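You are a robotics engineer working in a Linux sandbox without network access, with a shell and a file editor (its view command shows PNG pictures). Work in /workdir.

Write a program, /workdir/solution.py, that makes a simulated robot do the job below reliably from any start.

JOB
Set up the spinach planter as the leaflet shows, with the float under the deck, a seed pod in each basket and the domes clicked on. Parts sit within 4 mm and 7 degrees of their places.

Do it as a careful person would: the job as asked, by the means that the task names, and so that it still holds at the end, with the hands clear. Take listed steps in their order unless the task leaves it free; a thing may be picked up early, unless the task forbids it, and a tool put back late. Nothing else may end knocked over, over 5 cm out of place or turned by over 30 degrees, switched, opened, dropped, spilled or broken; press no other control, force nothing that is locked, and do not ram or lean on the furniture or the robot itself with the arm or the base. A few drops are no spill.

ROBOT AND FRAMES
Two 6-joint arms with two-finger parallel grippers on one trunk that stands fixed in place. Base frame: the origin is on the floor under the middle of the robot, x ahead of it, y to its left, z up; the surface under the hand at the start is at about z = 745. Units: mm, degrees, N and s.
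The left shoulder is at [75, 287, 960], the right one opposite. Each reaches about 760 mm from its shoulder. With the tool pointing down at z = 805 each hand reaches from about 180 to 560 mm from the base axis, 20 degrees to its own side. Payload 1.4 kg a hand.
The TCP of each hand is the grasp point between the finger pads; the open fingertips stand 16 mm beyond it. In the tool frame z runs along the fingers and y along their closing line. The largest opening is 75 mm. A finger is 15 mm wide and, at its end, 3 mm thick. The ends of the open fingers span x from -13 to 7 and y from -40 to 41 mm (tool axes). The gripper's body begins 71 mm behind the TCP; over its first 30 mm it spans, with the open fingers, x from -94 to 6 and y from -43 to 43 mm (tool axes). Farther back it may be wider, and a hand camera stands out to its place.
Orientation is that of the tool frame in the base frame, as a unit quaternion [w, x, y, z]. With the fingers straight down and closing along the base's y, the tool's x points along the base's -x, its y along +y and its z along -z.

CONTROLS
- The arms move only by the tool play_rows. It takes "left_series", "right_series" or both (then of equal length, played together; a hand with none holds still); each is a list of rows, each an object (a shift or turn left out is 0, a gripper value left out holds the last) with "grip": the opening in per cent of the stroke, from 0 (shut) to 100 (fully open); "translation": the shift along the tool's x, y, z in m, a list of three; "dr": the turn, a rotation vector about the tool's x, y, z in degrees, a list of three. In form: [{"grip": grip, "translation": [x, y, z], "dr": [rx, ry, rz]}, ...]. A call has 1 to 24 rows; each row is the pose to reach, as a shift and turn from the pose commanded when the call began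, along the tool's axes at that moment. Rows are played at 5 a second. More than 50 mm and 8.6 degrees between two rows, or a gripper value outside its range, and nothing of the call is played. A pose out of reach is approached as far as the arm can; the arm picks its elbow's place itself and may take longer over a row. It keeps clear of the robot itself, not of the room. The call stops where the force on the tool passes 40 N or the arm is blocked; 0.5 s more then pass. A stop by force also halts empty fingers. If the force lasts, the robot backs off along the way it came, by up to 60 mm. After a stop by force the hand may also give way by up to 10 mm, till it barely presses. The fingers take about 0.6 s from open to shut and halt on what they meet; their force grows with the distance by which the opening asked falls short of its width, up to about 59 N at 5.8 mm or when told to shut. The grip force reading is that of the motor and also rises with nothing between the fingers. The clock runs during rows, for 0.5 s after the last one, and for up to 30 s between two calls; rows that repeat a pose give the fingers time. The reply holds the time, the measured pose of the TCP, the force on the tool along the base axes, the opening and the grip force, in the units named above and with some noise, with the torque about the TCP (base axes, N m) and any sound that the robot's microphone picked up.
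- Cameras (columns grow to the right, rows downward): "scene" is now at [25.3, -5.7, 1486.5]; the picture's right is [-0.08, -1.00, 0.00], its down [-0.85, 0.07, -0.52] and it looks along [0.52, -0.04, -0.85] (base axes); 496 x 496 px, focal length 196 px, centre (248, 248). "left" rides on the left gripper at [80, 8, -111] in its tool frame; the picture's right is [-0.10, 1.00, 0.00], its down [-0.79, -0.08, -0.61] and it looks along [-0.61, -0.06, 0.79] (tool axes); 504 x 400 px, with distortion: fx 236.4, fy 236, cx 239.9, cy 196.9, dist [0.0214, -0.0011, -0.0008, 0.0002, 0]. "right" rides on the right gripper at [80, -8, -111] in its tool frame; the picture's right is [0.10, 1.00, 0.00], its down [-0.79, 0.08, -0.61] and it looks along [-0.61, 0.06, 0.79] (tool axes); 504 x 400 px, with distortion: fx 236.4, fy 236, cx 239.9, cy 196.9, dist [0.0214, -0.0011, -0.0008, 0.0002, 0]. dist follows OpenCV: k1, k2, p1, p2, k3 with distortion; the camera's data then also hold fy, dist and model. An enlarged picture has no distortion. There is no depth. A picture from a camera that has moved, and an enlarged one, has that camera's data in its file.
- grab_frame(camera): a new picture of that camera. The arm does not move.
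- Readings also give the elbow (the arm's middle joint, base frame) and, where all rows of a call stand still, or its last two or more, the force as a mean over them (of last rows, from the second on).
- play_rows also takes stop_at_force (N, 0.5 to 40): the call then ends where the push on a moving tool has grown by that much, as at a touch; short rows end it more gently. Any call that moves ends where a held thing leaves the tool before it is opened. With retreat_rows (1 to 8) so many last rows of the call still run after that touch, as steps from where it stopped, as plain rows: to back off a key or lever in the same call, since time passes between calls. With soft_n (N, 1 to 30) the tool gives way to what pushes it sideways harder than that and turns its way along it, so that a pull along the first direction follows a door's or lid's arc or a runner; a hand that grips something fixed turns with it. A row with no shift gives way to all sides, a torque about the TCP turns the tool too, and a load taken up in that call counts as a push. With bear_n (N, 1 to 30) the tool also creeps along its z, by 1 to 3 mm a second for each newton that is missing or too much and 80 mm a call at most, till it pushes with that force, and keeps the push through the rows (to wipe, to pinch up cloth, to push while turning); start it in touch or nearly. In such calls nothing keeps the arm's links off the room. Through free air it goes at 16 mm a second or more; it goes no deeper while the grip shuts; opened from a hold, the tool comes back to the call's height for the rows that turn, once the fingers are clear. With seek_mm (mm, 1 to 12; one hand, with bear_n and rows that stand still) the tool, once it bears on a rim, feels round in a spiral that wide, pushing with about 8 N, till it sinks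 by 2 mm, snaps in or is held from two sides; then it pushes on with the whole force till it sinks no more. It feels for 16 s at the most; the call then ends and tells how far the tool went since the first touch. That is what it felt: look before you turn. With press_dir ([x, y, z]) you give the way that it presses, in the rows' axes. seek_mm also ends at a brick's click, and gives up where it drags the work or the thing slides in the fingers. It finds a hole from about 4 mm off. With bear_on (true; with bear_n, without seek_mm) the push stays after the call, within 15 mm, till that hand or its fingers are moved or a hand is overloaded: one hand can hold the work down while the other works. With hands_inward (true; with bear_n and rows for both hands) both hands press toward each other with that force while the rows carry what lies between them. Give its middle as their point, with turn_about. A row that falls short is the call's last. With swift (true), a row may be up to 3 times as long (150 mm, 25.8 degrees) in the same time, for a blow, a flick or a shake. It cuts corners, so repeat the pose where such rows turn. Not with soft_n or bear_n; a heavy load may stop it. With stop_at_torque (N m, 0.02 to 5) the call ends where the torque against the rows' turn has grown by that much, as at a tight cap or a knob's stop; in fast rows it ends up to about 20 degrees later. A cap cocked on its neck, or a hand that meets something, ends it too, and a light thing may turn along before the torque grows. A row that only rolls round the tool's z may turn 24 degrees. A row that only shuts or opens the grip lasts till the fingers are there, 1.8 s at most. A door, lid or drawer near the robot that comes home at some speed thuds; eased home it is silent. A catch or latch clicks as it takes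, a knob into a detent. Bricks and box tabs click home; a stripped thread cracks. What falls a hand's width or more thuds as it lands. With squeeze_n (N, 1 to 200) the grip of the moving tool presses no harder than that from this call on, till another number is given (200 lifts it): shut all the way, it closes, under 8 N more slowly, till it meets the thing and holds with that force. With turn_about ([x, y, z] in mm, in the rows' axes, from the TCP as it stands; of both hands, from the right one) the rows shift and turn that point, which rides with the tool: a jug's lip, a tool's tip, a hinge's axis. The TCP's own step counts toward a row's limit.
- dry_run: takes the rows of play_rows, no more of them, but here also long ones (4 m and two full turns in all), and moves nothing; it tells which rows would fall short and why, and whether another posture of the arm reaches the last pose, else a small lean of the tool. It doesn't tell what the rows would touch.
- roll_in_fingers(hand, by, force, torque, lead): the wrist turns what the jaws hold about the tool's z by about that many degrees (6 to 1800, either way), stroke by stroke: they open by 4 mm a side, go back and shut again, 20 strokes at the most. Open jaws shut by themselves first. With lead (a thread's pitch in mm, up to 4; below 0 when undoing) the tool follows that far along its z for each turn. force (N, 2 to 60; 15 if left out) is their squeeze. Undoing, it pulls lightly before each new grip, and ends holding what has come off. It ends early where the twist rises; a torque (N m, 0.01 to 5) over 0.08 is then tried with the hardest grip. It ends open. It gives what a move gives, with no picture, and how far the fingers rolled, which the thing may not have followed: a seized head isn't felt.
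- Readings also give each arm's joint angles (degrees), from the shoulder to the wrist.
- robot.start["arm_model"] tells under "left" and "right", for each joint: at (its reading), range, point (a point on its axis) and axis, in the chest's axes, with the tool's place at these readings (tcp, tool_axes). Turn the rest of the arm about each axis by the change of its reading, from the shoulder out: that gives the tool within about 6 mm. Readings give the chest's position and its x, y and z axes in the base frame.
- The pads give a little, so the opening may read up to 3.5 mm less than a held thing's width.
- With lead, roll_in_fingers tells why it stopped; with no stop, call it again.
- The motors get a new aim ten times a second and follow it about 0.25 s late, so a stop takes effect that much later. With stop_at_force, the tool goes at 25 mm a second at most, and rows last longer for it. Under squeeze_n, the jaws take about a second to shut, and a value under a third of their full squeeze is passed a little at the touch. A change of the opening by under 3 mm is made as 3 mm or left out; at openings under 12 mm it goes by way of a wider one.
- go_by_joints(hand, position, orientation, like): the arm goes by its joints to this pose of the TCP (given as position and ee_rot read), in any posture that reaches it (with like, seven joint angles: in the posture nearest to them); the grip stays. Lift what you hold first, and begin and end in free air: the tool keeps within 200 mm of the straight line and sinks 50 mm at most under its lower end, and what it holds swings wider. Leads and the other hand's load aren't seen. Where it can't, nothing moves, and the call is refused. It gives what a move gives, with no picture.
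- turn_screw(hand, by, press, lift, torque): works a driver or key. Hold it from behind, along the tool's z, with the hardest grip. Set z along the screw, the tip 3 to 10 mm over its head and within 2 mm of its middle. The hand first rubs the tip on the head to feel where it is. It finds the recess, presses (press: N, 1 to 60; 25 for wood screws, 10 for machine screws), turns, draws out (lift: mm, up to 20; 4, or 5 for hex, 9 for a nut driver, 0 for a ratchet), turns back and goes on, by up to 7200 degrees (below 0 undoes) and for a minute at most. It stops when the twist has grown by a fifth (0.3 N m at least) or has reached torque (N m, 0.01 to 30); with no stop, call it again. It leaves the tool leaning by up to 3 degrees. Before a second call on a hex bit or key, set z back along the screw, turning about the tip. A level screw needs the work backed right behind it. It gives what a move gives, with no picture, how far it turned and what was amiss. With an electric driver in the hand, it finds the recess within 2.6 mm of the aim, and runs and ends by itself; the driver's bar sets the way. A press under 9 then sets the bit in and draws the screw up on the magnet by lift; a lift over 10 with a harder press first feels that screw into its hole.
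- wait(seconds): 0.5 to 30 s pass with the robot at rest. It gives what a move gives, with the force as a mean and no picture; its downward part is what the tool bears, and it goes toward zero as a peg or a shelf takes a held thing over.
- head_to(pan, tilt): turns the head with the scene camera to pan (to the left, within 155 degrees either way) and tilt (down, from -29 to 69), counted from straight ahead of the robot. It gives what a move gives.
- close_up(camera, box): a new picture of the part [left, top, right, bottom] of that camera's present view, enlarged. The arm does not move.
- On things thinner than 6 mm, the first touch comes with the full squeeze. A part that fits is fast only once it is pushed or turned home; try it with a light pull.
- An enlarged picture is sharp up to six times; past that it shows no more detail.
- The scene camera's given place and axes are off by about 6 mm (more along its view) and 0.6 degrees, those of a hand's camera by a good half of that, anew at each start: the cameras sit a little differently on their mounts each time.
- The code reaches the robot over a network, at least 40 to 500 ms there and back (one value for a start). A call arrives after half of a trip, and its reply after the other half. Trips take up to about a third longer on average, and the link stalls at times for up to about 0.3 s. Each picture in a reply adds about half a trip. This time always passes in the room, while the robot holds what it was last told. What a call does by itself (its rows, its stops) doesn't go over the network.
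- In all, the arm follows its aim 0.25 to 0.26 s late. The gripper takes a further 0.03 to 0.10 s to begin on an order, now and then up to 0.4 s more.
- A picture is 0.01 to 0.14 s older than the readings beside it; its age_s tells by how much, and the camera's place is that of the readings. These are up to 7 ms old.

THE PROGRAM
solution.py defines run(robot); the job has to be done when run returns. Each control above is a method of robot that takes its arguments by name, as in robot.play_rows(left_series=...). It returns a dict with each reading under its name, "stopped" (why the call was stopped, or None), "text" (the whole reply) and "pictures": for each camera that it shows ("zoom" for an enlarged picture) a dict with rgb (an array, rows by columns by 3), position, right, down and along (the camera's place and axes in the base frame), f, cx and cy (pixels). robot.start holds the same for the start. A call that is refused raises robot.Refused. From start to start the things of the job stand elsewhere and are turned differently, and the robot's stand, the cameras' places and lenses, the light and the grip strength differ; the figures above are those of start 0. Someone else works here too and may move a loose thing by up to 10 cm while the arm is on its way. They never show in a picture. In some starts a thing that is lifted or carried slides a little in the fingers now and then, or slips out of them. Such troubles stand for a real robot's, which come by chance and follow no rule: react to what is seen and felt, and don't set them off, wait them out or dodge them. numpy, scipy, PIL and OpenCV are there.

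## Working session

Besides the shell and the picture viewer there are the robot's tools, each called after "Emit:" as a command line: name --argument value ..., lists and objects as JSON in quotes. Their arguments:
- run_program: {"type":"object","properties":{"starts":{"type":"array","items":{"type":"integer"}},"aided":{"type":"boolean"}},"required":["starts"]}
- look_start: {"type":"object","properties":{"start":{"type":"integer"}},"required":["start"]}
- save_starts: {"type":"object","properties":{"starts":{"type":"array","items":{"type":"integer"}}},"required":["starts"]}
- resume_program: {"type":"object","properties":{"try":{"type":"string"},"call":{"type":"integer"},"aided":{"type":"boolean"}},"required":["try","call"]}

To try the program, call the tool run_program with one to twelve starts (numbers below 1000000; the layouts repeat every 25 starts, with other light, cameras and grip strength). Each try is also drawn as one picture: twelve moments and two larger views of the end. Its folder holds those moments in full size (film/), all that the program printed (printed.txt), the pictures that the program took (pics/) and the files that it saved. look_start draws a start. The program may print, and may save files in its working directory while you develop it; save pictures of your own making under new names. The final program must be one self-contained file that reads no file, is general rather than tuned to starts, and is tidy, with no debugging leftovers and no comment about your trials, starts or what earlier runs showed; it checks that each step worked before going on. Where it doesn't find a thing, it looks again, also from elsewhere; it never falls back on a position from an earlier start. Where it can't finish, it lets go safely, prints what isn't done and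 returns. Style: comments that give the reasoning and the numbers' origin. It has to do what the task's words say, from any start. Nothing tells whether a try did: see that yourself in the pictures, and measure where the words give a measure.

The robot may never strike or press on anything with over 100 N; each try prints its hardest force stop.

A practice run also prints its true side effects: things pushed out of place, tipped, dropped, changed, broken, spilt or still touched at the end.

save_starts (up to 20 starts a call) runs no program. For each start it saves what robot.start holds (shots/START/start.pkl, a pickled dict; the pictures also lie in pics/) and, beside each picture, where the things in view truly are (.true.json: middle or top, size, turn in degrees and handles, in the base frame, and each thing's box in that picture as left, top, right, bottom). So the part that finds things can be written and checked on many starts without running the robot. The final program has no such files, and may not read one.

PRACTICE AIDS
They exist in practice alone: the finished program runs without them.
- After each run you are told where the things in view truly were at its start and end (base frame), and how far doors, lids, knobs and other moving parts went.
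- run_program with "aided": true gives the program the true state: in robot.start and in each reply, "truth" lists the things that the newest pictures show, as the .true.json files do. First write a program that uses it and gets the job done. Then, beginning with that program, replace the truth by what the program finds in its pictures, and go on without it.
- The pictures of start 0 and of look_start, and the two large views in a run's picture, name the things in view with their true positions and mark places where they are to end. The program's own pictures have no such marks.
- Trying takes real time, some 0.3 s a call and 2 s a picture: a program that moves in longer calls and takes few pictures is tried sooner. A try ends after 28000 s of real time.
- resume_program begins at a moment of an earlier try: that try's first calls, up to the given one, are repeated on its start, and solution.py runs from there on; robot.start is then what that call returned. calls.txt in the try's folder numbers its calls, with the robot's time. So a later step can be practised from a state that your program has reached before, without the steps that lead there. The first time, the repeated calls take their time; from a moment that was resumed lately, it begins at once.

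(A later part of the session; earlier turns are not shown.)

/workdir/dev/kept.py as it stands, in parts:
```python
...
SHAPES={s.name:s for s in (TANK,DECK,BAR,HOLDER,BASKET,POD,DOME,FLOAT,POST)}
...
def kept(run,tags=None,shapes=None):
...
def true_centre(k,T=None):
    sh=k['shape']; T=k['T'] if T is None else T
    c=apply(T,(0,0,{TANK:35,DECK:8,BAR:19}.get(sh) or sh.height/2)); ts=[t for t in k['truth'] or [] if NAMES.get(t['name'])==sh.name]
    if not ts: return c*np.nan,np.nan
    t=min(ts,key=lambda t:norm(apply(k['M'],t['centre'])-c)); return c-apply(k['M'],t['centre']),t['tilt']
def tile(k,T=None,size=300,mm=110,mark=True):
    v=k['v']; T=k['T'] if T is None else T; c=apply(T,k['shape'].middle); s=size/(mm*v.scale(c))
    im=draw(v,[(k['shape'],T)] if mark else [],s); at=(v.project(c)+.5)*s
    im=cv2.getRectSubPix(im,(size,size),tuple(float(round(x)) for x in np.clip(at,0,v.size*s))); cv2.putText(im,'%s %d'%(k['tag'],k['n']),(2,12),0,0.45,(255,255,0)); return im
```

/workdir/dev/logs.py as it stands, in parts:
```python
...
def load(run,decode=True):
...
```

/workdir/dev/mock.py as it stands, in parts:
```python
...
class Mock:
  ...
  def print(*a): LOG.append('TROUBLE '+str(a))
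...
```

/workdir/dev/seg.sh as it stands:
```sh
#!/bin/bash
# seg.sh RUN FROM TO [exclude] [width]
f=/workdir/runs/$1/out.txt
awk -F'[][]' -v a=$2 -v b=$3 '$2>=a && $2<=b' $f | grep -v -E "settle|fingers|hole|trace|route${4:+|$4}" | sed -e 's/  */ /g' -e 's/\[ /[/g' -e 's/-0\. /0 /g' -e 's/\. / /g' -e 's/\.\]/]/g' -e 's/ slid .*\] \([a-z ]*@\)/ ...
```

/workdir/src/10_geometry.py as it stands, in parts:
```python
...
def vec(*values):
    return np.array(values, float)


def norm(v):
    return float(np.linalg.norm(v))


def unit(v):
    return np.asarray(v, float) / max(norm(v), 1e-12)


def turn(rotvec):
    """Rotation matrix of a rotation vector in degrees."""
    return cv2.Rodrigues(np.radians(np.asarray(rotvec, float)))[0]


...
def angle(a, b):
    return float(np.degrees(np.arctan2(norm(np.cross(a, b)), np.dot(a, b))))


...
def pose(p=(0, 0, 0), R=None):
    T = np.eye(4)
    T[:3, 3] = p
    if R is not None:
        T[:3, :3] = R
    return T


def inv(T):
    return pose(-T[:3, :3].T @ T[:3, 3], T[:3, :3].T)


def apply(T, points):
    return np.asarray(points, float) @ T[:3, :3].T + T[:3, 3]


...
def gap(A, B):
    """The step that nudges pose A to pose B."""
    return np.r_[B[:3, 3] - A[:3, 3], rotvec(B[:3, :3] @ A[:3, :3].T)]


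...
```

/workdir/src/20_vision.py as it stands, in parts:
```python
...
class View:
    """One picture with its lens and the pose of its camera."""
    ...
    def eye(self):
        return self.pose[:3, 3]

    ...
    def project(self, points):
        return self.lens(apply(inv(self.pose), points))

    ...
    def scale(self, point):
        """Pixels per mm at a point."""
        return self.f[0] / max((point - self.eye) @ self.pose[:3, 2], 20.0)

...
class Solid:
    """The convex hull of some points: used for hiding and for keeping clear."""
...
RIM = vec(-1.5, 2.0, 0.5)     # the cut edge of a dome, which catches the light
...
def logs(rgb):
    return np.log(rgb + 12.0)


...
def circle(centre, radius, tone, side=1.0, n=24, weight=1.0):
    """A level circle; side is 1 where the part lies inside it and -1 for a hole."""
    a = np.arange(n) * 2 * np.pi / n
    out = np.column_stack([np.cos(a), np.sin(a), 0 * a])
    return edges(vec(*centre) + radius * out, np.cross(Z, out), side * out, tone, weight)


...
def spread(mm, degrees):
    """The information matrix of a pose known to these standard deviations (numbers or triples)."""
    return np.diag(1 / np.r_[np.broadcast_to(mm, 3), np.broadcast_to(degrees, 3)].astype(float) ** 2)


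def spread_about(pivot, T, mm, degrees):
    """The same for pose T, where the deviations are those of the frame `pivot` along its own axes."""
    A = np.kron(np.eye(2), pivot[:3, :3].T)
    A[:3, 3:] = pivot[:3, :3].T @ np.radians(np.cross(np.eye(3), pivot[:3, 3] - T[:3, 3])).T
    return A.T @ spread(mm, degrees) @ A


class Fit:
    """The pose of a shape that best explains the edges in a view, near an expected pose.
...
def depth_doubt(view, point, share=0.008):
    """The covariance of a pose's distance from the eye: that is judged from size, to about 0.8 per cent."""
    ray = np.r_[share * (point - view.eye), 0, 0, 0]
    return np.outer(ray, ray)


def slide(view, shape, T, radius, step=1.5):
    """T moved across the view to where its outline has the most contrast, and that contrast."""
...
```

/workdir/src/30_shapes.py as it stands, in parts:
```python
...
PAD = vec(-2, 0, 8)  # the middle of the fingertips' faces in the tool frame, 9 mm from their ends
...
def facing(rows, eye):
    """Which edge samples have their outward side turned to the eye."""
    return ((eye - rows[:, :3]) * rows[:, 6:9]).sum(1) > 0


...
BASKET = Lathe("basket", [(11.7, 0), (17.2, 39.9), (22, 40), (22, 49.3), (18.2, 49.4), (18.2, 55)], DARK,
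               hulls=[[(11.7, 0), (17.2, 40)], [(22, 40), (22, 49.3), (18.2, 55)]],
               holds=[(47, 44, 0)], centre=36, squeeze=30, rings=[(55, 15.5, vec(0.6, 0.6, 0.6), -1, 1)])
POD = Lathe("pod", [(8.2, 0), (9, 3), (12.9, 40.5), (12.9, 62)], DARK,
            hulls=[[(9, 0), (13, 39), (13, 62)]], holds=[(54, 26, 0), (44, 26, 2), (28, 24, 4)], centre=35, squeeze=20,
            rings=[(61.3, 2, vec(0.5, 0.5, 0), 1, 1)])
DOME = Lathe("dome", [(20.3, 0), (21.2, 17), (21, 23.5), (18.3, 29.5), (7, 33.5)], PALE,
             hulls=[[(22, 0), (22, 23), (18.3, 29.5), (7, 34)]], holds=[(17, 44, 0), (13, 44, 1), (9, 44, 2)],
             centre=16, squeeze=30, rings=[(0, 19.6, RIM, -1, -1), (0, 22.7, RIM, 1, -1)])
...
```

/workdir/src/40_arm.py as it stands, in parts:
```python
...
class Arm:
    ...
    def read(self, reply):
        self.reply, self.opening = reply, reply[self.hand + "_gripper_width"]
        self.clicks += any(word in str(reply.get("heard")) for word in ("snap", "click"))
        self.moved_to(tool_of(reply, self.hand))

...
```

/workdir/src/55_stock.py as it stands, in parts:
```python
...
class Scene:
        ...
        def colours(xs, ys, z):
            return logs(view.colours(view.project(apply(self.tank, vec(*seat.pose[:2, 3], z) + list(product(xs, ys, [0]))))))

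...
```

```bash
cd /workdir && for s in 2 9 1 3 4; do echo "== $s"; a=$(grep "===== 10" runs/022_start$s/out.txt | sed 's/\[\([0-9]*\)\].*/\1/'); b=$(grep "===== 14" runs/022_start$s/out.txt | sed 's/\[\([0-9]*\)\].*/\1/'); dev/seg.sh 022_start$s $a ${b:-2000} "survey|again|edges|reach|close|held|bearings|lined|basket|seated|place|touch|push|grip|slid|wiggled" 150 | grep -E "plan|lower|PRINT|HEARD" | awk '/plan/{p=$0;next} /lower/{l=$0; next} {if(p!="")print p; if(l!="")print l; p="";l="";print}' | head -24 | cut -c1-140; done
```

```text
== 2
[557] plan right 1.7 [415.8 -483.2 773.1] tilt 1 q [-30 46 86 46 1 47] 64 hold [0 0 17] 0
[586] lower [1.1 4.4] [1.8, 0.7, 4.5] dome@[303 -27 863] t0 ERR [-1.4 -0.3 -0.8] t1
[598] HEARD snap None
[608] plan right 1.6 [279.7 -380.7 772.9] tilt 0 q [-26 17 135 27 0 51] 64 hold [0 0 20] 0
[630] lower [0.4 4.5] [0.7, -0.1, 5.5] dome@[303 -83 863] t0 ERR [-2.5 2 -1.8] t1
[642] HEARD snap None
[741] plan right 2.3 [493.9 -540.8 760.9] tilt 0 q [-29 62 57 52 7 47] 64 hold [-0.5 0 20 ] 10
[780] lower [1.7 3.4] [-1.9, -0.7, 2.9] dome@[304 -143 862] t1 ERR [-0.4 -57.8 1.2] t0
[791] HEARD snap None
[897] plan right 1.4 [426.4 -249.7 774.1] tilt 0 q [8 44 91 44 0 9] 64 hold [0 0 17] 0
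[922] lower [0.5 -0.1] [-0.6, -1.1, -0.2] dome@[305 -196 859] t0 ERR [-0.3 1.7 -6.3] t1
[935] HEARD snap None
== 9
[555] plan right 2.2 [370.1 -377.9 773.1] tilt 1 q [-22 31 116 35 -4 54] 64 hold [0 0 17] 10
[581] lower [0.8 4 ] [1.4, 0.1, 4.2] dome@[427 13 863] t0 ERR [-1.8 0.6 -1.2] t1
[593] HEARD snap None
[603] plan right 1.4 [465.9 -372.6 773 ] tilt 1 q [-13 40 97 38 2 63] 64 hold [0 0 17] 0
[623] lower [0.7 4.1] [0.6, -0.7, 4.1] dome@[426 -44 863] t0 ERR [-0.9 0.5 -1.2] t1
[634] HEARD snap None
[644] plan right 1.2 [549.2 -384.5 773.2] tilt 1 q [-12 55 69 51 3 78] 64 hold [0 0 17] 0
[667] lower [0.9 4.3] [1.7, -0.9, 6.4] dome@[426 -99 863] t0 ERR [-0.6 2 -0.9] t1
[679] HEARD snap None
[689] plan right 1.9 [378.1 -493.5 767.3] tilt 21 q [-43 48 92 50 -12 47] 64 hold [0 0 17] 0
[712] lower [0.9 3.8] [1.8, -0.4, 4.4] dome@[424 -157 863] t0 ERR [-1.4 -55.9 1.5] t0
[723] HEARD snap None
== 1
[418] plan right 3.4 [321.9 -326 767.4] tilt 21 q [-9 17 138 26 9 82] 64 hold [0 0 17] 30
[425] PRINT Not done: dome, dome, dome, dome, post, post, light bar
== 3
[385] plan right 9.6 [580.7 -378.1 766.3] tilt 177 q [-4 67 49 63 3 -107] 64 hold [0 0 17] 180
[421] lower [0.5 3 ] [1.9, -1.2, 3.9] dome@[412 182 862] t0 ERR [-58.6 352.4 87.7] t0
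[432] HEARD snap None
[518] plan right 3.8 [425.5 -252.3 773.5] tilt 0 q [-1 30 116 25 -29 -72] 64 hold [-1.5 0 19.6] 30
[527] PRINT Not done: dome, dome, dome, post, post, light bar
== 4
[360] plan right 1.5 [396.3 -391.1 772.7] tilt 1 q [-9 35 108 37 -1 -53] 64 hold [0 0 17] 0
[381] lower [0.8 3.1] [-1.4, -0.9, 1.8] dome@[322 -29 862] t0 ERR [-2.2 -0.5 -2.2] t0
[393] HEARD snap None
[462] plan right 1.5 [245.9 -506.9 772.7] tilt 0 q [-46 27 121 32 -2 -15] 64 hold [0 0 17] 0
[490] lower [1.6 3.4] [1.3, 1.4, 4.5] dome@[325 -86 864] t1 ERR [-3.3 -2.2 -1.3] t10
[491] HEARD None stopped in row 10 (right hand): the force on the tool passed its limit at 40 N (the readings are from after the stop); the 
[580] plan right 4.2 [532.6 -536.5 768.5] tilt 23 q [-31 63 57 46 -6 35] 64 hold [0 0 17] 30
[604] lower [1.2 0.1] [1.7, 1.0, 0.3] dome@[324 -85 859] t0 ERR [-1.2 -56.8 -2.2] t0
[607] PRINT Not done: dome, dome, dome, post, post, light bar
```

```bash
cd /workdir && cat > /tmp/t2.py <<'E'
exec(open('/workdir/dev/kept.py').read())
import sys,glob,re
for d in sorted(glob.glob('runs/0[12]*_start*')):
    run=d.split('/')[1]
    try: txt=open(d+'/out.txt').read()
    except: continue
    ns=[int(m.group(1)) for m in re.finditer(r'\[(\d+)\] (?:lower|wiggled).*dome@',txt)]
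    if not ns: continue
    L=load(run,False); out=[]
    for n in ns:
        r=L[n][2]; ts=r.get('truth') or []
        ds=[t for t in ts if t['name']=='grow dome']
        h=min(('left','right'),key=lambda h:r[h+'_position'][2])
        p=np.array(r[h+'_position'])
        ds=[t for t in ds if np.linalg.norm(p-t['centre'])<35]
        if not ds: continue
        t=ds[0]; b=[b for b in ts if b['name']=='net basket' and np.hypot(*(np.array(t['centre'])-b['centre'])[:2])<10]
        if t['centre'][2]<869 and b: out.append('%d/%.0f/%.0fN/w%.1f'%(t['centre'][2]-860,np.hypot(*(np.array(t['centre'])-b[0]['centre'])[:2]),r[h+'_force'][2],r[h+'_gripper_width']))
    print(run,' '.join(out[:9]))
E
python3 /tmp/t2.py; grep -n "squeeze" dev/*.py | head -5; ls runs | tr '\n' ' '
```

```text
014_start9 7/3/5N/w42.8 7/2/1N/w42.8 8/3/2N/w43.5
015_start0 2/0/5N/w43.2 2/1/1N/w43.0 4/1/1N/w43.0
015_start4 7/2/5N/w42.7 7/3/4N/w43.4 7/3/4N/w43.4 7/8/5N/w42.3 6/9/9N/w42.5
015_start7 
021_start9 4/1/3N/w41.7 4/1/2N/w41.7 4/1/4N/w41.7 4/1/4N/w41.7 4/0/5N/w41.7 4/0/4N/w41.7 4/1/4N/w41.7 4/0/3N/w41.5 4/0/2N/w41.5
022_start11 4/0/5N/w41.7 4/0/4N/w41.7 4/0/2N/w42.0 4/0/1N/w42.0 4/1/2N/w42.0 4/0/4N/w41.4 4/1/2N/w41.4 4/1/5N/w41.4 8/4/6N/w41.4
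022_start2 5/1/3N/w41.4 5/1/4N/w41.4 7/3/5N/w41.4 5/0/1N/w41.4 5/0/5N/w41.4 7/3/4N/w41.4 7/3/2N/w41.4 7/3/4N/w41.4 5/1/3N/w41.4
022_start3 
022_start4 4/0/5N/w41.8 4/0/2N/w41.8 7/4/3N/w41.8 7/4/7N/w41.8 5/6/4N/w46.3 8/3/3N/w41.4 8/3/4N/w41.4
022_start9 4/0/4N/w41.7 4/0/4N/w41.7 4/0/3N/w41.8 4/0/4N/w41.8 4/0/4N/w41.7 4/0/6N/w41.7
dev/mock.py:29:                if 'grip' in row: s.w[h]=s.width if 'squeeze_n' in k else row['grip']*.75; s.f[h]=50*('squeeze_n' in k)
002_start1 003_start1 004_start1 005_start1 005_start5 006_start1 006_start5 007_start10 008_start5 008_start7 009_start106 009_start134 009_start161 009_start27 009_start53 009_start79 010_start0 011_start0 012_start0 012_start10 013_start0 013_start10 013_start3 013_start9 014_start0 014_start9 015_start0 015_start2 015_start3 015_start4 015_start5 015_start7 016_start3 017_start0 018_start3 019_start0 020_start1 020_start11 020_start2 020_start3 020_start4 020_start9 021_start1 021_start11 021_start2 021_start3 021_start4 021_start9 022_start1 022_start11 022_start2 022_start3 022_start4 022_start9 
```

```bash
cd /workdir && grep -h SLIDE runs/02[012]_start*/out.txt | sed -e 's/  */ /g' | cut -c1-80 | head -40; cat > /tmp/held.py <<'E'
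exec(open('/workdir/dev/kept.py').read())
import sys,pickle
rows=[]
for run in ['022_start%d'%s for s in (1,2,3,4,9,11)]+['021_start%d'%s for s in (1,2,3,4,9,11)]:
    try: K=kept(run,['held'])
    except Exception as e: print(run,e); continue
    for k in K:
        if k.get('held') is None or 'fingers' not in k: continue
        k['v'].fingers=[Solid(*b) for b in k['fingers']]
        k['hand']=np.linalg.norm(k['v'].eye-k['tool'][:3,3])<200
        k['v'].smooth=None
        rows.append(k)
print(len(rows)); pickle.dump([{a:(b.name if a=='shape' else (dict(b.__dict__,fingers=None,blockers=None) if a=='v' else b)) for a,b in k.items()}|{'blk':[(s.points,s.planes) for s in k['v'].blockers]} for k in rows],open('/tmp/held.pkl','wb'))
from collections import Counter
print(Counter((k['shape'].name,bool(k['hand'])) for k in rows))
E
python3 /tmp/held.py
```

```text
[320] SLIDE pod [-1.4 4.1 -4.1] [413.0, -137.0, 926.0] 1
[659] SLIDE dome [-2.8 -4.4 1.8] [477.0, -30.0, 900.0] 1
[674] SLIDE dome [ 3.1 -3.4 1.4] [490.0, -25.0, 896.0] 5
[677] SLIDE dome [-3.1 2.7 -2.4] [418.0, -35.0, 897.0] 1
[686] SLIDE dome [ 4.4 -7. 5.9] [491.0, -26.0, 889.0] 4
[689] SLIDE dome [-4.4 6. -6.5] [421.0, -34.0, 898.0] 1
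[700] SLIDE dome [ 3.3 -5.8 5.6] [494.0, -25.0, 893.0] 5
[703] SLIDE dome [-3.5 5.3 -5.6] [418.0, -33.0, 898.0] 1
[730] SLIDE dome [-0.5 -3.9 2.4] [494.0, -20.0, 898.0] 6
[788] SLIDE dome [-3.6 1.9 -2.2] [358.0, -361.0, 808.0] 1
[807] SLIDE dome [ 1.7 -14.5 11.9] [503.0, -17.0, 890.0] 9
[810] SLIDE dome [-0. 12.4 -9.6] [425.0, -32.0, 896.0] 2
[827] SLIDE dome [-3.5 1.6 -3.2] [357.0, -361.0, 809.0] 1
[197] SLIDE basket [ 0.1 -3.1 -3.9] [365.0, 125.0, 865.0] 1
[81] SLIDE float [ 5.9 -4.8 0.7] [313.0, -240.0, 914.0] 2
[87] SLIDE float [-4.1 2. -2.7] [315.0, -245.0, 871.0] 1
[365] SLIDE basket [-1.4 -2.4 -6. ] [314.0, -134.0, 864.0] 0
[424] SLIDE basket [-10.1 5.7 -0.8] [315.0, -23.0, 884.0] 1
[453] SLIDE pod [ 2.9 2. -3.5] [374.0, -194.0, 906.0] 1
[529] SLIDE pod [-0. 4.1 2.2] [386.0, -90.0, 898.0] 43
[696] SLIDE dome [-152.4 507.1 124.2] [318.0, -80.0, 861.0] 0
[699] SLIDE dome [ 4.6 2.5 -2.3] [318.0, -80.0, 861.0] 0
[700] SLIDE dome [ -3.9 -1. -18.8] [318.0, -80.0, 861.0] 0
[704] SLIDE dome [ -7.3 1.2 -12.3] [318.0, -80.0, 861.0] 0
[710] SLIDE dome [13.1 2. 31.4] [318.0, -80.0, 861.0] 0
[711] SLIDE dome [-5.4 -1.3 -0.1] [318.0, -80.0, 861.0] 0
[714] SLIDE dome [ 3.3 2.1 -2.2] [318.0, -80.0, 861.0] 0
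[715] SLIDE dome [ -5.7 -0.7 -17.5] [318.0, -80.0, 861.0] 0
[721] SLIDE dome [ -6.7 0.6 -12.3] [318.0, -80.0, 861.0] 0
[727] SLIDE dome [11.8 1.3 32.7] [318.0, -80.0, 861.0] 0
[731] SLIDE dome [ 6.5 -0.1 -2.3] [318.0, -80.0, 861.0] 0
[732] SLIDE dome [ -6.7 -0.5 -16.8] [318.0, -80.0, 861.0] 0
[736] SLIDE dome [-7.6 1.2 -9.2] [318.0, -80.0, 861.0] 0
[744] SLIDE dome [12.7 1.8 30.7] [318.0, -80.0, 861.0] 0
[745] SLIDE dome [-5.3 -0.9 2.3] [318.0, -80.0, 861.0] 0
[749] SLIDE dome [ -7.7 1.7 -17.4] [318.0, -80.0, 861.0] 0
[756] SLIDE dome [ -7.1 -0.8 -11.1] [318.0, -80.0, 861.0] 0
[761] SLIDE dome [12.5 0.9 31.3] [318.0, -80.0, 861.0] 0
[856] SLIDE dome [ 4.7 -16.1 3.7] [315.0, -136.0, 861.0] 0
[857] SLIDE dome [ -8.1 -0.5 -17.2] [315.0, -136.0, 861.0] 0
344
Counter({('deck', False): 150, ('dome', True): 64, ('pod', True): 33, ('basket', True): 28, ('deck', True): 27, ('float', True): 21, ('post', True): 10, ('light bar', False): 9, ('light bar', True): 2})
```

```bash
cd /workdir && cat > /tmp/held2.py <<'E'
exec(open('/workdir/dev/kept.py').read())
import pickle,sys
rows=pickle.load(open('/tmp/held.pkl','rb'))
def prep(k,mask=True):
    v=View.__new__(View); v.__dict__.update(k['v']); v.smooth=cv2.GaussianBlur(v.rgb.astype(np.float32),(0,0),0.6)
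    v.blockers=[Solid(*b) for b in k['blk']]; v.fingers=[Solid(*b) for b in k['fingers']]
    if not mask and k['hand']: v.fingers=v.fingers[:3]
    return dict(k,v=v,shape=SHAPES[k['shape']])
def both(k):
    view,shape,tool=k['v'],k['shape'],k['tool']; error=0.3 if k['hand'] else 0.7
    expected, axes, pad = tool @ k['held'], np.kron(np.eye(2), tool[:3, :3]), tool @ pose(PAD)
    still = axes @ k['doubt'] @ axes.T + np.linalg.inv(spread(error, error / 5))
    depth = depth_doubt(view, expected[:3, 3])
    fit = Fit(view, shape, expected, np.linalg.inv(still + depth), reaches=(5, 3, 2, 2))
    starts, reach = [expected], 1
    if fit.weakest < 0.5:
        coarse, reach = view.coarse(pad[:3, 3], 1.0), 2
        swung = [pad @ pose(R=turn(Y * degrees)) @ inv(pad) @ expected for degrees in range(-40, 41, 4)]
        tried = sorted((slide(coarse, shape, T, 14 * coarse.scale(pad[:3, 3])) for T in swung), key=lambda s: -s[1])
        starts += [T for T, _ in tried[:3]]
    slid = still + reach ** 2 * np.linalg.inv(spread_about(pad, expected, (5, 1, 5), (3, 8, 3)))
    other = max((Fit(view, shape, expected, np.linalg.inv(slid + depth), T, (14, 10, 6, 4, 2.5, 2)[2 * (T is not expected):])
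                 for T in starts), key=lambda f: f.support + f.weakest - f.surprise / 100)
    return fit,other
def err(k,f):
    e,t=true_centre(k,f.pose); return norm(e),abs(angle(f.pose[:3,2],Z)-(t if t is not None else np.nan))
def show(k,f): return '%.2f %.2f n%3d s%3.0f e%4.1f t%2.0f'%(f.support,f.weakest,f.count,f.surprise,*err(k,f))
if __name__=='__main__':
  for i,r in enumerate(rows):
    if not r['hand'] or r['shape'] in('deck','light bar'): continue
    k=prep(r); f,o=both(k); slid=o.support+o.weakest>f.support+f.weakest+0.3 or f.surprise>25
    e=err(k,f)
    if slid or 4.5<e[0]<40 or e[1]>4 or f.count<20:
        k2=prep(r,False); f2,o2=both(k2)
        print(i,r['run'][2]+'.'+r['run'][9:],r['n'],r['shape'][:3],'S' if slid else ' ',show(k,f),'|',show(k,o),'||',show(k2,f2),'|',show(k2,o2))
E
python3 /tmp/held2.py
```

```text
10 2.1 192 bas   0.95 0.77 n 59 s  0 e 4.5 t 1 | 0.95 0.72 n 59 s  0 e 4.5 t 1 || 0.94 0.74 n 64 s  0 e 4.4 t 1 | 0.94 0.70 n 64 s  0 e 4.4 t 1
16 2.1 356 dom S 0.86 0.80 n 44 s  8 e 2.3 t 3 | 1.00 1.00 n 37 s  2 e 2.4 t 5 || 0.88 0.79 n 49 s  9 e 2.2 t 2 | 0.98 0.92 n 43 s  2 e 2.3 t 4
17 2.2 68 flo   1.00 1.00 n  6 s  1 e 0.8 t 0 | 1.00 1.00 n  6 s  0 e 0.5 t 0 || 0.98 0.93 n 54 s  1 e 0.8 t 0 | 0.98 0.93 n 54 s  0 e 0.8 t 0
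49 2.2 353 pod S 0.86 0.38 n 53 s  5 e 4.3 t 1 | 0.93 0.68 n 54 s  0 e 2.3 t 0 || 0.86 0.38 n 53 s  5 e 4.3 t 1 | 0.93 0.68 n 54 s  0 e 2.3 t 0
71 2.2 905 dom   1.00 1.00 n 38 s 20 e 4.8 t 1 | 1.00 1.00 n 35 s  4 e 1.9 t 0 || 0.91 0.75 n 42 s 19 e 4.9 t 1 | 0.97 0.92 n 38 s  4 e 1.7 t 1
72 2.2 955 pos   0.95 0.84 n 19 s  3 e 1.6 t 0 | 0.95 0.83 n 19 s  1 e 4.0 t 1 || 0.95 0.84 n 19 s  3 e 1.6 t 0 | 0.95 0.83 n 19 s  1 e 4.0 t 1
73 2.2 990 pos   0.88 0.77 n 15 s  1 e 0.9 t 0 | 0.77 0.04 n 17 s  1 e 4.8 t 2 || 0.90 0.83 n 18 s  1 e 0.9 t 0 | 0.85 0.75 n 17 s  1 e 1.8 t 0
79 2.3 67 flo S 0.97 0.40 n 35 s  1 e 1.0 t 0 | 1.00 1.00 n 39 s  0 e 2.3 t 0 || 0.98 0.42 n 50 s  2 e 1.1 t 0 | 1.00 1.00 n 54 s  0 e 2.2 t 0
105 2.3 397 dom   0.87 0.55 n 59 s  2 e257.0 t90 | 0.64 0.47 n 44 s  7 e268.6 t84 || 0.87 0.55 n 59 s  2 e257.0 t90 | 0.64 0.47 n 44 s  7 e268.6 t84
107 2.3 451 dom S 0.76 0.64 n 26 s  8 e 2.2 t 0 | 0.94 0.83 n 32 s  3 e 1.8 t 9 || 0.63 0.42 n 31 s  8 e 2.1 t 1 | 0.72 0.28 n 36 s  2 e 1.2 t10
108 2.3 477 dom S 0.75 0.63 n 27 s  8 e 0.5 t 0 | 1.00 1.00 n 32 s  5 e 3.8 t12 || 0.72 0.61 n 36 s  8 e 0.7 t 0 | 0.75 0.55 n 36 s  2 e 2.8 t 5
109 2.3 502 dom S 0.74 0.63 n 26 s  7 e 1.5 t 0 | 1.00 1.00 n 31 s  5 e 3.5 t12 || 0.78 0.66 n 39 s  7 e 1.5 t 0 | 0.78 0.58 n 38 s  2 e 2.8 t 3
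110 2.3 526 dom S 0.76 0.56 n 26 s  6 e 1.2 t 0 | 0.97 0.86 n 32 s  6 e 4.1 t13 || 0.73 0.57 n 37 s  6 e 1.2 t 0 | 0.84 0.62 n 41 s  3 e 2.2 t 4
124 2.4 276 pod S 0.00 0.00 n  0 s  0 e 1.4 t 1 | 1.00 1.00 n 25 s  5 e16.2 t30 || 0.66 0.14 n 38 s  4 e 1.7 t 1 | 0.47 0.31 n 29 s  2 e12.4 t 8
125 2.4 285 pod S 0.75 0.31 n 22 s  1 e17.3 t30 | 0.97 0.79 n 29 s  5 e 3.2 t 2 || 0.67 0.11 n 30 s  1 e17.2 t29 | 1.00 1.00 n 59 s  6 e 1.5 t 0
126 2.4 314 pod   0.92 0.71 n 17 s  1 e 1.6 t 0 | 0.96 0.72 n 19 s  1 e 2.0 t 0 || 0.76 0.36 n 43 s  4 e 1.1 t 1 | 0.75 0.37 n 43 s  0 e 0.5 t 1
129 2.4 411 dom S 0.78 0.61 n 25 s  9 e 2.0 t 2 | 0.97 0.82 n 32 s  5 e 1.7 t11 || 0.60 0.33 n 28 s 10 e 1.9 t 2 | 0.77 0.57 n 37 s  5 e10.9 t12
131 2.4 470 dom   0.72 0.53 n 38 s  2 e 3.3 t24 | 0.89 0.48 n 49 s 12 e 3.8 t11 || 0.64 0.46 n 42 s  2 e 2.8 t24 | 1.00 1.00 n 63 s  8 e 4.7 t 8
132 2.4 479 dom S 0.66 0.56 n 39 s  1 e 3.8 t22 | 0.97 0.83 n 56 s 11 e 2.6 t11 || 0.64 0.54 n 41 s  2 e 3.2 t22 | 0.89 0.51 n 57 s 12 e 1.8 t11
133 2.4 518 dom   1.00 1.00 n 37 s  7 e 5.1 t 4 | 0.97 0.83 n 32 s  3 e 1.9 t 4 || 0.84 0.53 n 37 s  7 e 5.1 t 4 | 0.80 0.30 n 32 s  3 e 1.9 t 3
134 2.4 589 dom S 0.71 0.55 n 25 s  5 e70.2 t 1 | 1.00 1.00 n 30 s  4 e69.5 t15 || 0.60 0.43 n 28 s  5 e70.2 t 2 | 0.76 0.34 n 35 s  2 e69.6 t18
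186 2.9 510 pod S 0.31 0.08 n  6 s  5 e 6.0 t 1 | 0.93 0.57 n 37 s  1 e 3.6 t 0 || 0.39 0.09 n  9 s  5 e 6.3 t 2 | 0.91 0.76 n 40 s  2 e 6.2 t 7
188 2.9 563 dom   0.83 0.69 n 10 s  3 e 3.0 t 1 | 0.92 0.43 n 11 s  1 e 4.7 t 0 || 0.53 0.41 n 25 s  5 e 3.8 t 1 | 0.70 0.51 n 38 s  5 e 1.7 t32
193 2.9 775 pos   0.73 0.39 n 16 s  2 e 2.6 t 1 | 0.90 0.01 n 19 s  0 e 2.7 t 1 || 0.73 0.39 n 16 s  2 e 2.6 t 1 | 0.90 0.01 n 19 s  0 e 2.7 t 1
201 2.11 82 flo   0.85 0.29 n 57 s  7 e 7.1 t 2 | 0.88 0.32 n 59 s  1 e 8.0 t 2 || 0.77 0.23 n 58 s  7 e 7.1 t 2 | 0.76 0.23 n 57 s  1 e 7.7 t 2
242 2.11 360 bas   0.75 0.38 n 14 s  1 e 5.2 t 0 | 0.87 0.22 n 15 s  5 e12.6 t33 || 0.74 0.40 n 49 s  1 e 5.1 t 1 | 0.61 0.23 n 44 s  1 e 6.6 t 8
247 2.11 510 pod S 0.00 0.00 n  0 s  0 e 1.8 t 1 | 1.00 1.00 n 16 s  5 e18.7 t32 || 0.45 0.12 n 27 s  6 e 3.3 t 1 | 0.67 0.33 n 37 s  2 e10.8 t 7
248 2.11 520 pod   0.78 0.02 n 30 s  3 e17.2 t37 | 0.81 0.26 n 28 s  4 e33.9 t30 || 0.68 0.12 n 26 s  3 e15.5 t36 | 0.79 0.38 n 36 s  7 e40.6 t29
249 2.11 530 pod S 0.73 0.15 n 30 s  5 e22.7 t43 | 0.92 0.46 n 31 s  8 e 3.7 t 1 || 0.73 0.15 n 30 s  5 e22.7 t43 | 0.97 0.67 n 44 s  8 e 3.8 t 0
250 2.11 561 pod   0.96 0.80 n 19 s  5 e 3.6 t 1 | 0.96 0.71 n 19 s  1 e 3.8 t 0 || 0.59 0.11 n 32 s  5 e 3.0 t 0 | 0.55 0.27 n 32 s  3 e16.3 t 7
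253 2.11 697 dom   1.00 1.00 n 16 s  2 e66.6 t 1 | 1.00 1.00 n 15 s  1 e66.8 t 3 || 0.72 0.48 n 33 s  1 e66.8 t 0 | 0.84 0.71 n 37 s  1 e66.5 t 4
259 2.11 853 dom S 0.91 0.77 n 29 s  4 e87.9 t 1 | 1.00 1.00 n 32 s  1 e87.5 t 5 || 0.96 0.92 n 44 s  3 e88.0 t 0 | 1.00 1.00 n 48 s  2 e87.4 t 3
260 2.11 898 pos   0.54 0.38 n  7 s  1 e 4.8 t 0 | 0.59 0.00 n 16 s  2 e10.4 t 5 || 0.50 0.06 n 14 s  2 e 3.5 t 2 | 0.54 0.17 n 20 s  3 e 9.7 t 0
261 2.11 910 pos S 0.00 0.00 n  0 s  0 e 4.8 t 3 | 0.50 0.01 n  8 s  0 e 8.3 t 1 || 0.41 0.08 n  9 s  7 e 3.9 t 2 | 0.79 0.45 n 19 s  3 e15.2 t 4
262 2.11 926 pos S 0.00 0.00 n  0 s  0 e 4.8 t 3 | 0.38 0.01 n  5 s  1 e11.6 t 2 || 0.41 0.06 n  9 s  8 e 3.9 t 3 | 0.57 0.46 n 16 s  0 e 1.6 t 1
263 2.11 937 pos S 0.00 0.00 n  0 s  0 e 5.7 t 3 | 0.38 0.01 n  5 s  1 e14.0 t 3 || 0.38 0.06 n  8 s  7 e 4.8 t 2 | 0.47 0.25 n 15 s  2 e 5.3 t 1
264 2.11 949 pos S 0.00 0.00 n  0 s  0 e 6.0 t 3 | 0.33 0.00 n  5 s  0 e 7.4 t 2 || 0.32 0.01 n  8 s  9 e 4.4 t 3 | 0.84 0.59 n 21 s  0 e 1.8 t 1
265 2.11 963 pos S 0.00 0.00 n  0 s  0 e 6.0 t 3 | 0.46 0.03 n  6 s  0 e12.0 t 1 || 0.29 0.17 n  6 s  3 e 5.2 t 2 | 0.80 0.58 n 20 s  0 e 2.1 t 1
268 1.2 68 flo   1.00 1.00 n  9 s  1 e 0.9 t 1 | 1.00 1.00 n  9 s  0 e 0.9 t 1 || 1.00 1.00 n 56 s  1 e 0.8 t 1 | 1.00 1.00 n 56 s  0 e 0.8 t 0
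319 1.9 437 dom   0.85 0.55 n 11 s  2 e 3.7 t 1 | 0.92 0.41 n 11 s  0 e 3.8 t 1 || 0.46 0.35 n 25 s  6 e 4.1 t 0 | 0.76 0.51 n 45 s  3 e 5.7 t10
320 1.9 454 dom   0.93 0.85 n 14 s  1 e 2.8 t 1 | 0.92 0.61 n 12 s  1 e 6.1 t 1 || 0.48 0.37 n 26 s  4 e 3.1 t 0 | 0.70 0.54 n 33 s  2 e 1.6 t20
321 1.9 479 dom   0.93 0.85 n 13 s  0 e 3.3 t 0 | 0.93 0.63 n 13 s  0 e 5.1 t 0 || 0.49 0.39 n 26 s  3 e 3.9 t 0 | 0.71 0.56 n 30 s  2 e 1.5 t20
322 1.9 493 dom   0.92 0.90 n 11 s  0 e 2.6 t 1 | 0.92 0.78 n 11 s  0 e 2.0 t 1 || 0.52 0.38 n 29 s  6 e 1.6 t 0 | 0.76 0.46 n 50 s  6 e 2.8 t36
324 1.9 544 dom S 0.88 0.56 n 29 s  1 e408.1 t 1 | 1.00 1.00 n 32 s  3 e408.7 t 9 || 0.81 0.57 n 38 s  1 e408.1 t 1 | 0.86 0.74 n 38 s  5 e406.9 t17
329 1.9 660 dom   0.96 0.90 n 49 s  6 e 4.8 t 1 | 1.00 1.00 n 48 s  4 e 6.6 t 2 || 0.96 0.90 n 49 s  6 e 4.8 t 1 | 1.00 1.00 n 48 s  4 e 6.6 t 2
330 1.9 675 dom   1.00 1.00 n 39 s  2 e 5.2 t 1 | 1.00 1.00 n 39 s  1 e 7.2 t 1 || 0.90 0.74 n 46 s  1 e 4.4 t 0 | 0.81 0.29 n 39 s  1 e 6.1 t 1
331 1.9 687 dom   1.00 1.00 n 39 s  1 e 8.9 t 0 | 1.00 1.00 n 37 s  1 e10.3 t 2 || 0.92 0.79 n 47 s  0 e 8.5 t 0 | 0.92 0.70 n 47 s  0 e 8.6 t 1
332 1.9 701 dom   0.97 0.94 n 38 s  1 e 9.7 t 0 | 0.97 0.92 n 35 s  0 e10.0 t 1 || 0.80 0.50 n 41 s  1 e 9.8 t 1 | 0.83 0.57 n 40 s  3 e14.0 t 0
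333 1.9 731 dom   1.00 1.00 n 34 s  4 e 5.7 t 0 | 0.97 0.90 n 33 s  1 e 5.4 t 0 || 0.87 0.65 n 41 s  6 e 6.2 t 0 | 0.85 0.51 n 40 s  2 e 7.4 t 0
337 1.9 808 dom   0.94 0.78 n 33 s  8 e18.0 t 1 | 0.86 0.51 n 25 s  7 e26.6 t 3 || 0.88 0.71 n 46 s  9 e18.3 t 2 | 0.88 0.59 n 43 s  2 e18.9 t 4
341 1.11 112 flo S 0.90 0.44 n 63 s  1 e 2.2 t 1 | 0.97 0.88 n 66 s  2 e 4.6 t 4 || 0.77 0.44 n 63 s  1 e 2.2 t 1 | 0.81 0.47 n 65 s  1 e 4.6 t 4
```

```bash
cd /workdir && cat > /tmp/held3.py <<'E'
exec(open('/tmp/held2.py').read().split("if __name__")[0])
ims=[]
for i in map(int,sys.argv[1:]):
    k=prep(rows[i]); f,o=both(k)
    ims.append([tile(k,f.pose,320,90,False),tile(k,f.pose,320,90),tile(k,o.pose,320,90)])
im=np.hstack([np.vstack(c) for c in ims]); cv2.imwrite('/workdir/pics/h.png',im[...,::-1])
E
python3 /tmp/held3.py 108 129 131 16 261
```

```text
(no output)
```

View /workdir/pics/h.png

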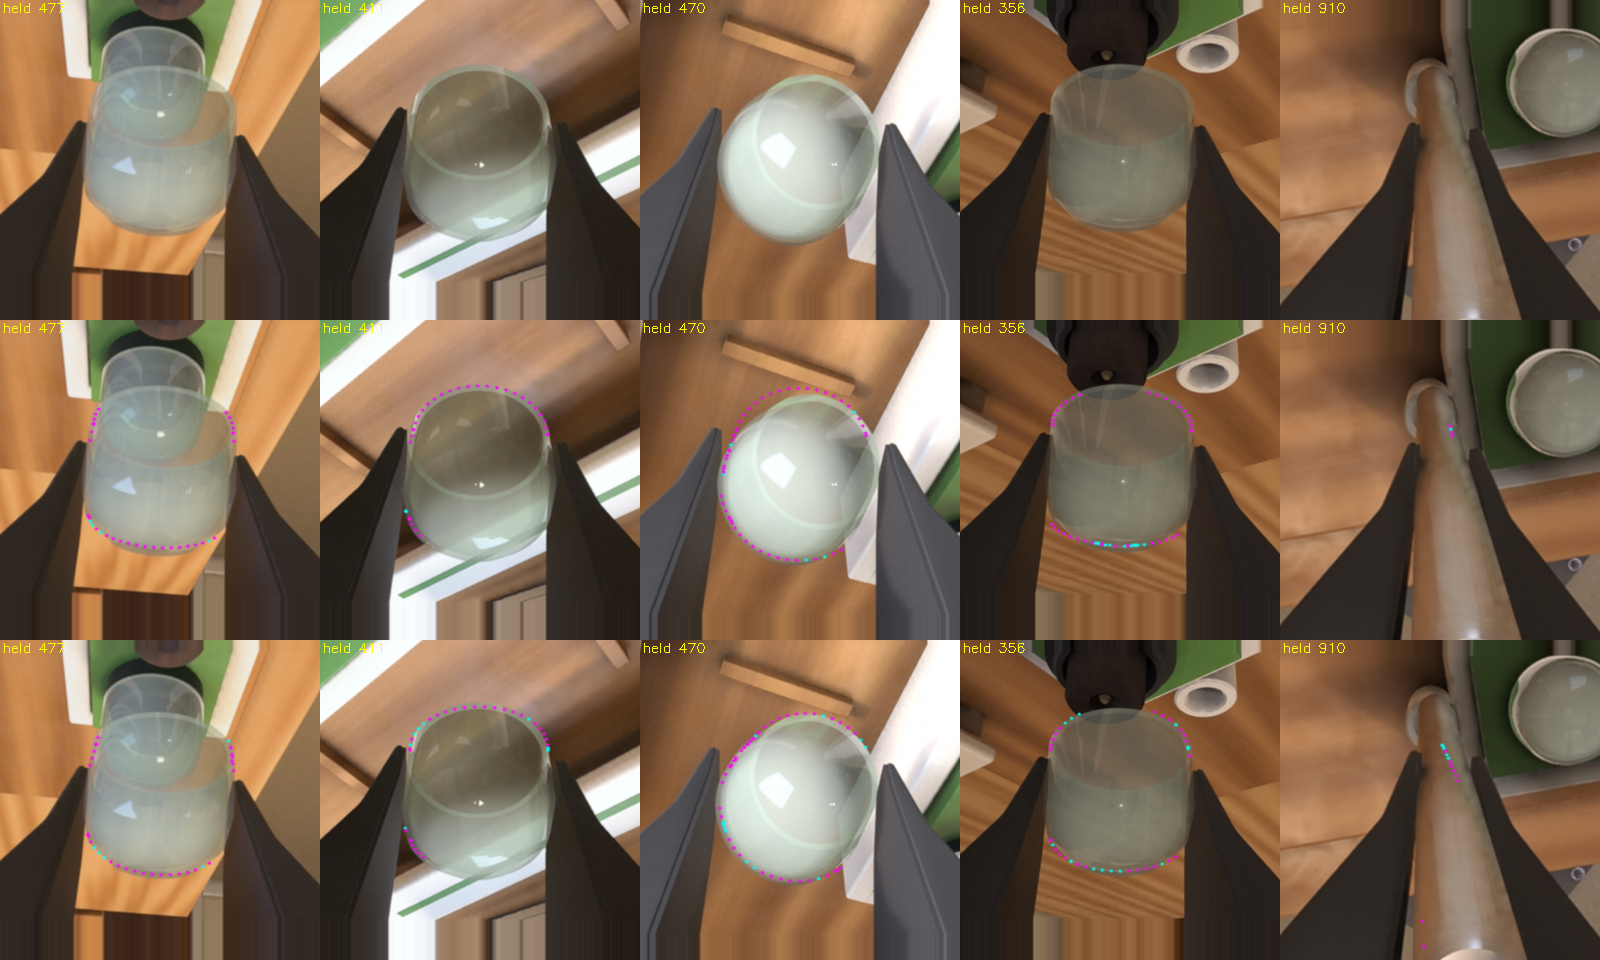

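```bash
cd /workdir && cat > /tmp/ring.py <<'E'
exec(open('/tmp/held2.py').read().split("if __name__")[0])
idx=[i for i,r in enumerate(rows) if r['hand'] and r['shape']=='dome' and r['run'].startswith('022')]
# radial profile of log colours across the rim ring, far half and near half, for a ring-only fit
class Ring(Shape):
    grain=0.7
    def __init__(s,r0,r1,z,tone): s.rows=np.vstack([circle((0,0,z),r0,tone,-1,n=32),circle((0,0,z),r1,tone,1,n=32)])
    def outline(s,eye): return s.rows
acc={0:[],1:[]}; ims=[]
for i in idx:
    k=prep(rows[i],False); v=k['v']; T=k['tool']@k['held']
    f=Fit(v,Ring(20,22.5,0,RIM),T,spread(2,4),reaches=(5,3,2,2))
    eye=apply(inv(f.pose),v.eye); a0=np.arctan2(eye[1],eye[0])
    for half in (0,1):
        rs=np.arange(14,29,1.0); a=a0+half*np.pi+np.radians(np.arange(-30,31,5))
        P=np.stack([rs[:,None]*np.cos(a),rs[:,None]*np.sin(a),0*rs[:,None]*a],-1)
        c=logs(v.colours(v.project(apply(f.pose,P)))).mean(1); acc[half].append(c-c[7])
    print(i,'%.2f %.2f'%(f.support,f.weakest),f.count,np.round(gap(T,f.pose),1),'e%.1f t%.0f'%err(k,f),'view',round(angle(eye,Z))) if i%3==0 else 0
np.set_printoptions(precision=2,suppress=True,linewidth=200)
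for half in (0,1): print(np.median(acc[half],0).T)
E
python3 /tmp/ring.py
```

```text
54 0.59 0.26 34 [ 2.2  3.5 -2.4  0.7 -2.3 -0. ] e3.5 t2 view 29
57 0.62 0.29 36 [ 2.5  2.9 -2.4  0.8 -1.8 -0. ] e3.8 t1 view 30
60 0.84 0.48 49 [ 4.7 -3.8 -2.2 -1.2 -1.1 -0. ] e93.1 t2 view 39
63 0.78 0.30 45 [ 3.5 -3.  -3.4  2.4  0.3 -0. ] e95.1 t2 view 43
66 0.39 0.12 15 [ 0.1  0.5  1.8  0.7 -1.1 -2. ] e2.4 t1 view 143
69 0.61 0.26 39 [-1.3 -4.3 -1.4  1.4 -0.5 -0. ] e3.1 t0 view 71
105 0.82 0.38 32 [-1.   1.1  0.8  2.4  0.   1.1] e259.0 t88 view 144
108 0.55 0.19 34 [-1.8  4.  -0.3  1.5  1.   0. ] e4.6 t1 view 56
129 0.90 0.55 52 [ 5.1 -4.1 -1.2 -3.6 -1.9  0. ] e3.3 t2 view 38
132 0.16 0.03 10 [-0.1 -0.1  2.1  5.   4.1 -0.1] e6.3 t17 view 26
189 0.78 0.37 45 [ 2.9 -2.4 -1.9 -1.6 -1.2 -0. ] e2.7 t1 view 30
252 0.75 0.33 45 [ 2.9 -2.4 -2.3 -1.4 -2.   0. ] e3.5 t2 view 30
255 0.66 0.30 39 [ 3.4 -2.2 -1.4 -0.2 -0.4 -0. ] e69.1 t1 view 51
258 0.67 0.34 38 [ 0.3 -1.8 -0.7 -4.4  2.3  0. ] e2.7 t2 view 14
[[-0.09 -0.08 -0.09 -0.08 -0.09 -0.1  -0.09  0.    0.02 -0.03 -0.02 -0.04 -0.05 -0.07 -0.06]
 [-0.12 -0.12 -0.12 -0.12 -0.12 -0.12 -0.11  0.   -0.01 -0.23 -0.24 -0.24 -0.24 -0.22 -0.22]
 [-0.14 -0.14 -0.15 -0.14 -0.15 -0.15 -0.14  0.   -0.02 -0.38 -0.39 -0.38 -0.39 -0.38 -0.38]]
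[[-0.02 -0.02 -0.02 -0.02 -0.01 -0.01 -0.01  0.   -0.   -0.03 -0.03 -0.03 -0.03 -0.03 -0.03]
 [-0.06 -0.07 -0.07 -0.07 -0.07 -0.07 -0.06  0.    0.   -0.03 -0.03 -0.02 -0.02 -0.02 -0.02]
 [-0.08 -0.08 -0.09 -0.08 -0.08 -0.08 -0.06  0.    0.   -0.02 -0.02 -0.02 -0.02 -0.01 -0.01]]
```

```bash
cd /workdir && cat > /tmp/ring2.py <<'E'
exec(open('/tmp/held2.py').read().split("if __name__")[0])
idx=[i for i,r in enumerate(rows) if r['hand'] and r['shape']=='dome' and i not in (131,132)]
KS=[prep(rows[i],False) for i in idx]
class Ring(Shape):
    def __init__(s,r0,r1,z,tone,grain,top=False): s.grain,s.top=grain,top; s.inner,s.outer=circle((0,0,z),r0,tone,-1,n=32),circle((0,0,0),r1,tone,1,n=32)
    def outline(s,eye):
        near=s.outer[facing(s.outer,eye)|(eye[2]<0)]
        sil=DOME.outline(eye) if s.top else near[:0]
        return np.vstack([s.inner,near,sil[sil[:,2]>15]])
def ev(name,sh):
    out=[]
    for k in KS:
        v=k['v']; T=k['tool']@k['held']; eye=apply(inv(T),v.eye)
        if eye[2]<0: continue
        prior=np.linalg.inv(np.linalg.inv(spread_about(k['tool']@pose(PAD),T,(5,1,5),(3,8,3)))+depth_doubt(v,T[:3,3]))
        f=Fit(v,sh,T,prior,reaches=(8,5,3,2,2)); d=f.pose[:3,3]-T[:3,3]; ray=unit(T[:3,3]-v.eye); R=k['tool'][:3,:3]
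        up=np.cross(ray,R[:,1]); g=gap(T,f.pose)
        out.append((d@ray,d@up,d@R[:,1],g[3:]@R[:,1],f.support,f.weakest,f.count))
    o=np.array(out); med=np.median(o,0); q=np.percentile(abs(o-med),85,axis=0)
    print(name,'ray %.1f/%.1f up %.1f/%.1f side %.1f/%.1f tilt %.1f/%.1f'%tuple(np.c_[med,q][:4].ravel()),'sup %.2f/%.2f weak %.2f/%.2f'%(med[4],np.percentile(o[:,4],10),med[5],np.percentile(o[:,5],10)),len(o))
ev('now',DOME)
for r0,r1,z,g,top in [(19.6,22.5,0,.7,0),(19,22.5,0,.7,0),(19,22,0,.7,0),(19,22,0,.4,0),(19,22,0,1.0,0),(19,22,0,1.4,0),(19,22,0,1.4,1),(19,22,0,1.0,1),(19,22,1,.7,0)]:
    ev(str((r0,r1,z,g,top)),Ring(r0,r1,z,RIM,g,top))
ev('blue',Ring(19,22,0,vec(-1,1.5,1.5),.7))
ev('blue2',Ring(19,22,0,vec(0,1.5,1.5),.7))
E
python3 /tmp/ring2.py
```

```text
now ray -1.2/2.2 up 0.2/1.7 side 0.4/1.2 tilt -1.0/5.9 sup 0.86/0.71 weak 0.60/0.39 60
(19.6, 22.5, 0, 0.7, 0) ray 4.4/2.4 up 1.8/1.4 side 0.7/0.9 tilt -3.1/3.2 sup 0.80/0.65 weak 0.46/0.27 60
(19, 22.5, 0, 0.7, 0) ray 2.2/2.7 up 1.8/1.4 side 0.6/1.0 tilt -3.1/3.3 sup 0.79/0.62 weak 0.44/0.20 60
(19, 22, 0, 0.7, 0) ray 0.5/2.4 up 1.8/1.3 side 0.5/0.9 tilt -3.2/3.4 sup 0.81/0.63 weak 0.47/0.24 60
(19, 22, 0, 0.4, 0) ray 1.0/2.7 up 1.8/1.4 side 0.5/0.9 tilt -3.9/4.6 sup 0.86/0.61 weak 0.42/0.19 60
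(19, 22, 0, 1.0, 0) ray 0.6/3.1 up 1.8/1.5 side 0.6/0.9 tilt -2.9/3.4 sup 0.78/0.58 weak 0.47/0.20 60
(19, 22, 0, 1.4, 0) ray 1.2/4.0 up 1.9/1.8 side 0.7/0.9 tilt -3.1/3.1 sup 0.67/0.42 weak 0.42/0.14 60
(19, 22, 0, 1.4, 1) ray 2.2/3.4 up 1.9/1.5 side 0.8/0.8 tilt -4.1/2.7 sup 0.75/0.61 weak 0.42/0.23 60
(19, 22, 0, 1.0, 1) ray 0.5/2.8 up 1.8/1.4 side 0.6/0.8 tilt -2.9/3.1 sup 0.77/0.62 weak 0.47/0.26 60
(19, 22, 1, 0.7, 0) ray 1.8/2.6 up 1.3/1.6 side 0.6/0.9 tilt -2.5/3.7 sup 0.81/0.65 weak 0.47/0.26 60
blue ray 0.6/2.3 up 1.7/1.4 side 0.5/1.0 tilt -3.1/3.2 sup 0.85/0.65 weak 0.53/0.27 60
blue2 ray 0.6/2.6 up 1.7/1.4 side 0.5/1.0 tilt -3.1/3.5 sup 0.83/0.67 weak 0.51/0.21 60
```

```bash
cd /workdir && cat > /tmp/ring3.py <<'E'
exec(open('/tmp/ring2.py').read().split("ev('now'")[0])
class Band(Shape):
    grain=0.7
    def __init__(s,r0,r1,h,tone,top=False): s.h,s.top=h,top; s.inner,s.outer=circle((0,0,0),r0,tone,-1,n=32),circle((0,0,0),r1,tone,1,n=32)
    def outline(s,eye):
        inner=s.inner.copy(); inner[~facing(inner,eye),2]=s.h
        sil=DOME.outline(eye) if s.top else inner[:0]
        return np.vstack([inner,s.outer[facing(s.outer,eye)],sil[sil[:,2]>15]])
t=vec(-1,1.5,1.5)
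for a in [(19.6,22.3,1.5,t),(20,22.3,2.5,t),(20,22.5,3.5,t),(19.6,22.3,1.5,t,1),(20,22.3,2.5,t,1)]: ev(str(a[:3]+a[4:]),Band(*a))
# truth check of the bias: centre error along 'up', relative to the same for baskets and pods
for name,sh in (('dome',DOME),('dome',Band(19.6,22.3,1.5,t)),('basket',BASKET),('pod',POD)):
    out=[]
    for r in rows:
        if not r['hand'] or r['shape']!=name: continue
        k=prep(r,name!='dome'); v=k['v']; T=k['tool']@k['held']
        if apply(inv(T),v.eye)[2]<0: continue
        f=Fit(v,sh,T,np.linalg.inv(np.linalg.inv(spread_about(k['tool']@pose(PAD),T,(5,1,5),(1,2,1)))+depth_doubt(v,T[:3,3])),reaches=(8,5,3,2,2))
        ray=unit(T[:3,3]-v.eye); R=k['tool'][:3,:3]; up=np.cross(ray,R[:,1])
        e0,e=true_centre(k,T)[0],true_centre(k,f.pose)[0]
        if norm(e)<8: out.append((e0@up,e@up,e0@ray,e@ray))
    print(name,len(out),np.median(out,0).round(1),np.std(out,0).round(1))
E
python3 /tmp/ring3.py
```

```text
(19.6, 22.3, 1.5) ray 4.1/3.0 up 1.5/1.6 side 0.7/0.9 tilt -3.7/3.1 sup 0.85/0.67 weak 0.54/0.28 60
(20, 22.3, 2.5) ray 5.8/3.5 up 1.4/1.8 side 0.8/0.9 tilt -4.2/3.0 sup 0.83/0.61 weak 0.50/0.22 60
(20, 22.5, 3.5) ray 7.0/3.8 up 1.4/1.5 side 0.8/0.9 tilt -4.8/3.3 sup 0.78/0.58 weak 0.43/0.21 60
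(19.6, 22.3, 1.5, 1) ray 0.9/2.9 up 1.8/1.5 side 0.5/0.9 tilt -1.0/2.7 sup 0.74/0.60 weak 0.43/0.21 60
(20, 22.3, 2.5, 1) ray 1.8/3.8 up 1.8/1.5 side 0.6/0.9 tilt -0.8/2.8 sup 0.69/0.58 weak 0.39/0.22 60
dome 42 [-0.9 -0.5 -1.2 -2.2] [1.3 1.2 2.5 2.3]
dome 43 [-0.8 -0.  -1.2  1.2] [1.5 1.4 2.3 2.1]
basket 27 [ 0.2  0.5  0.4 -0. ] [1.3 1.1 1.8 1.3]
pod 29 [0.6 0.8 1.3 0.2] [1.2 0.9 1.5 1.4]
```

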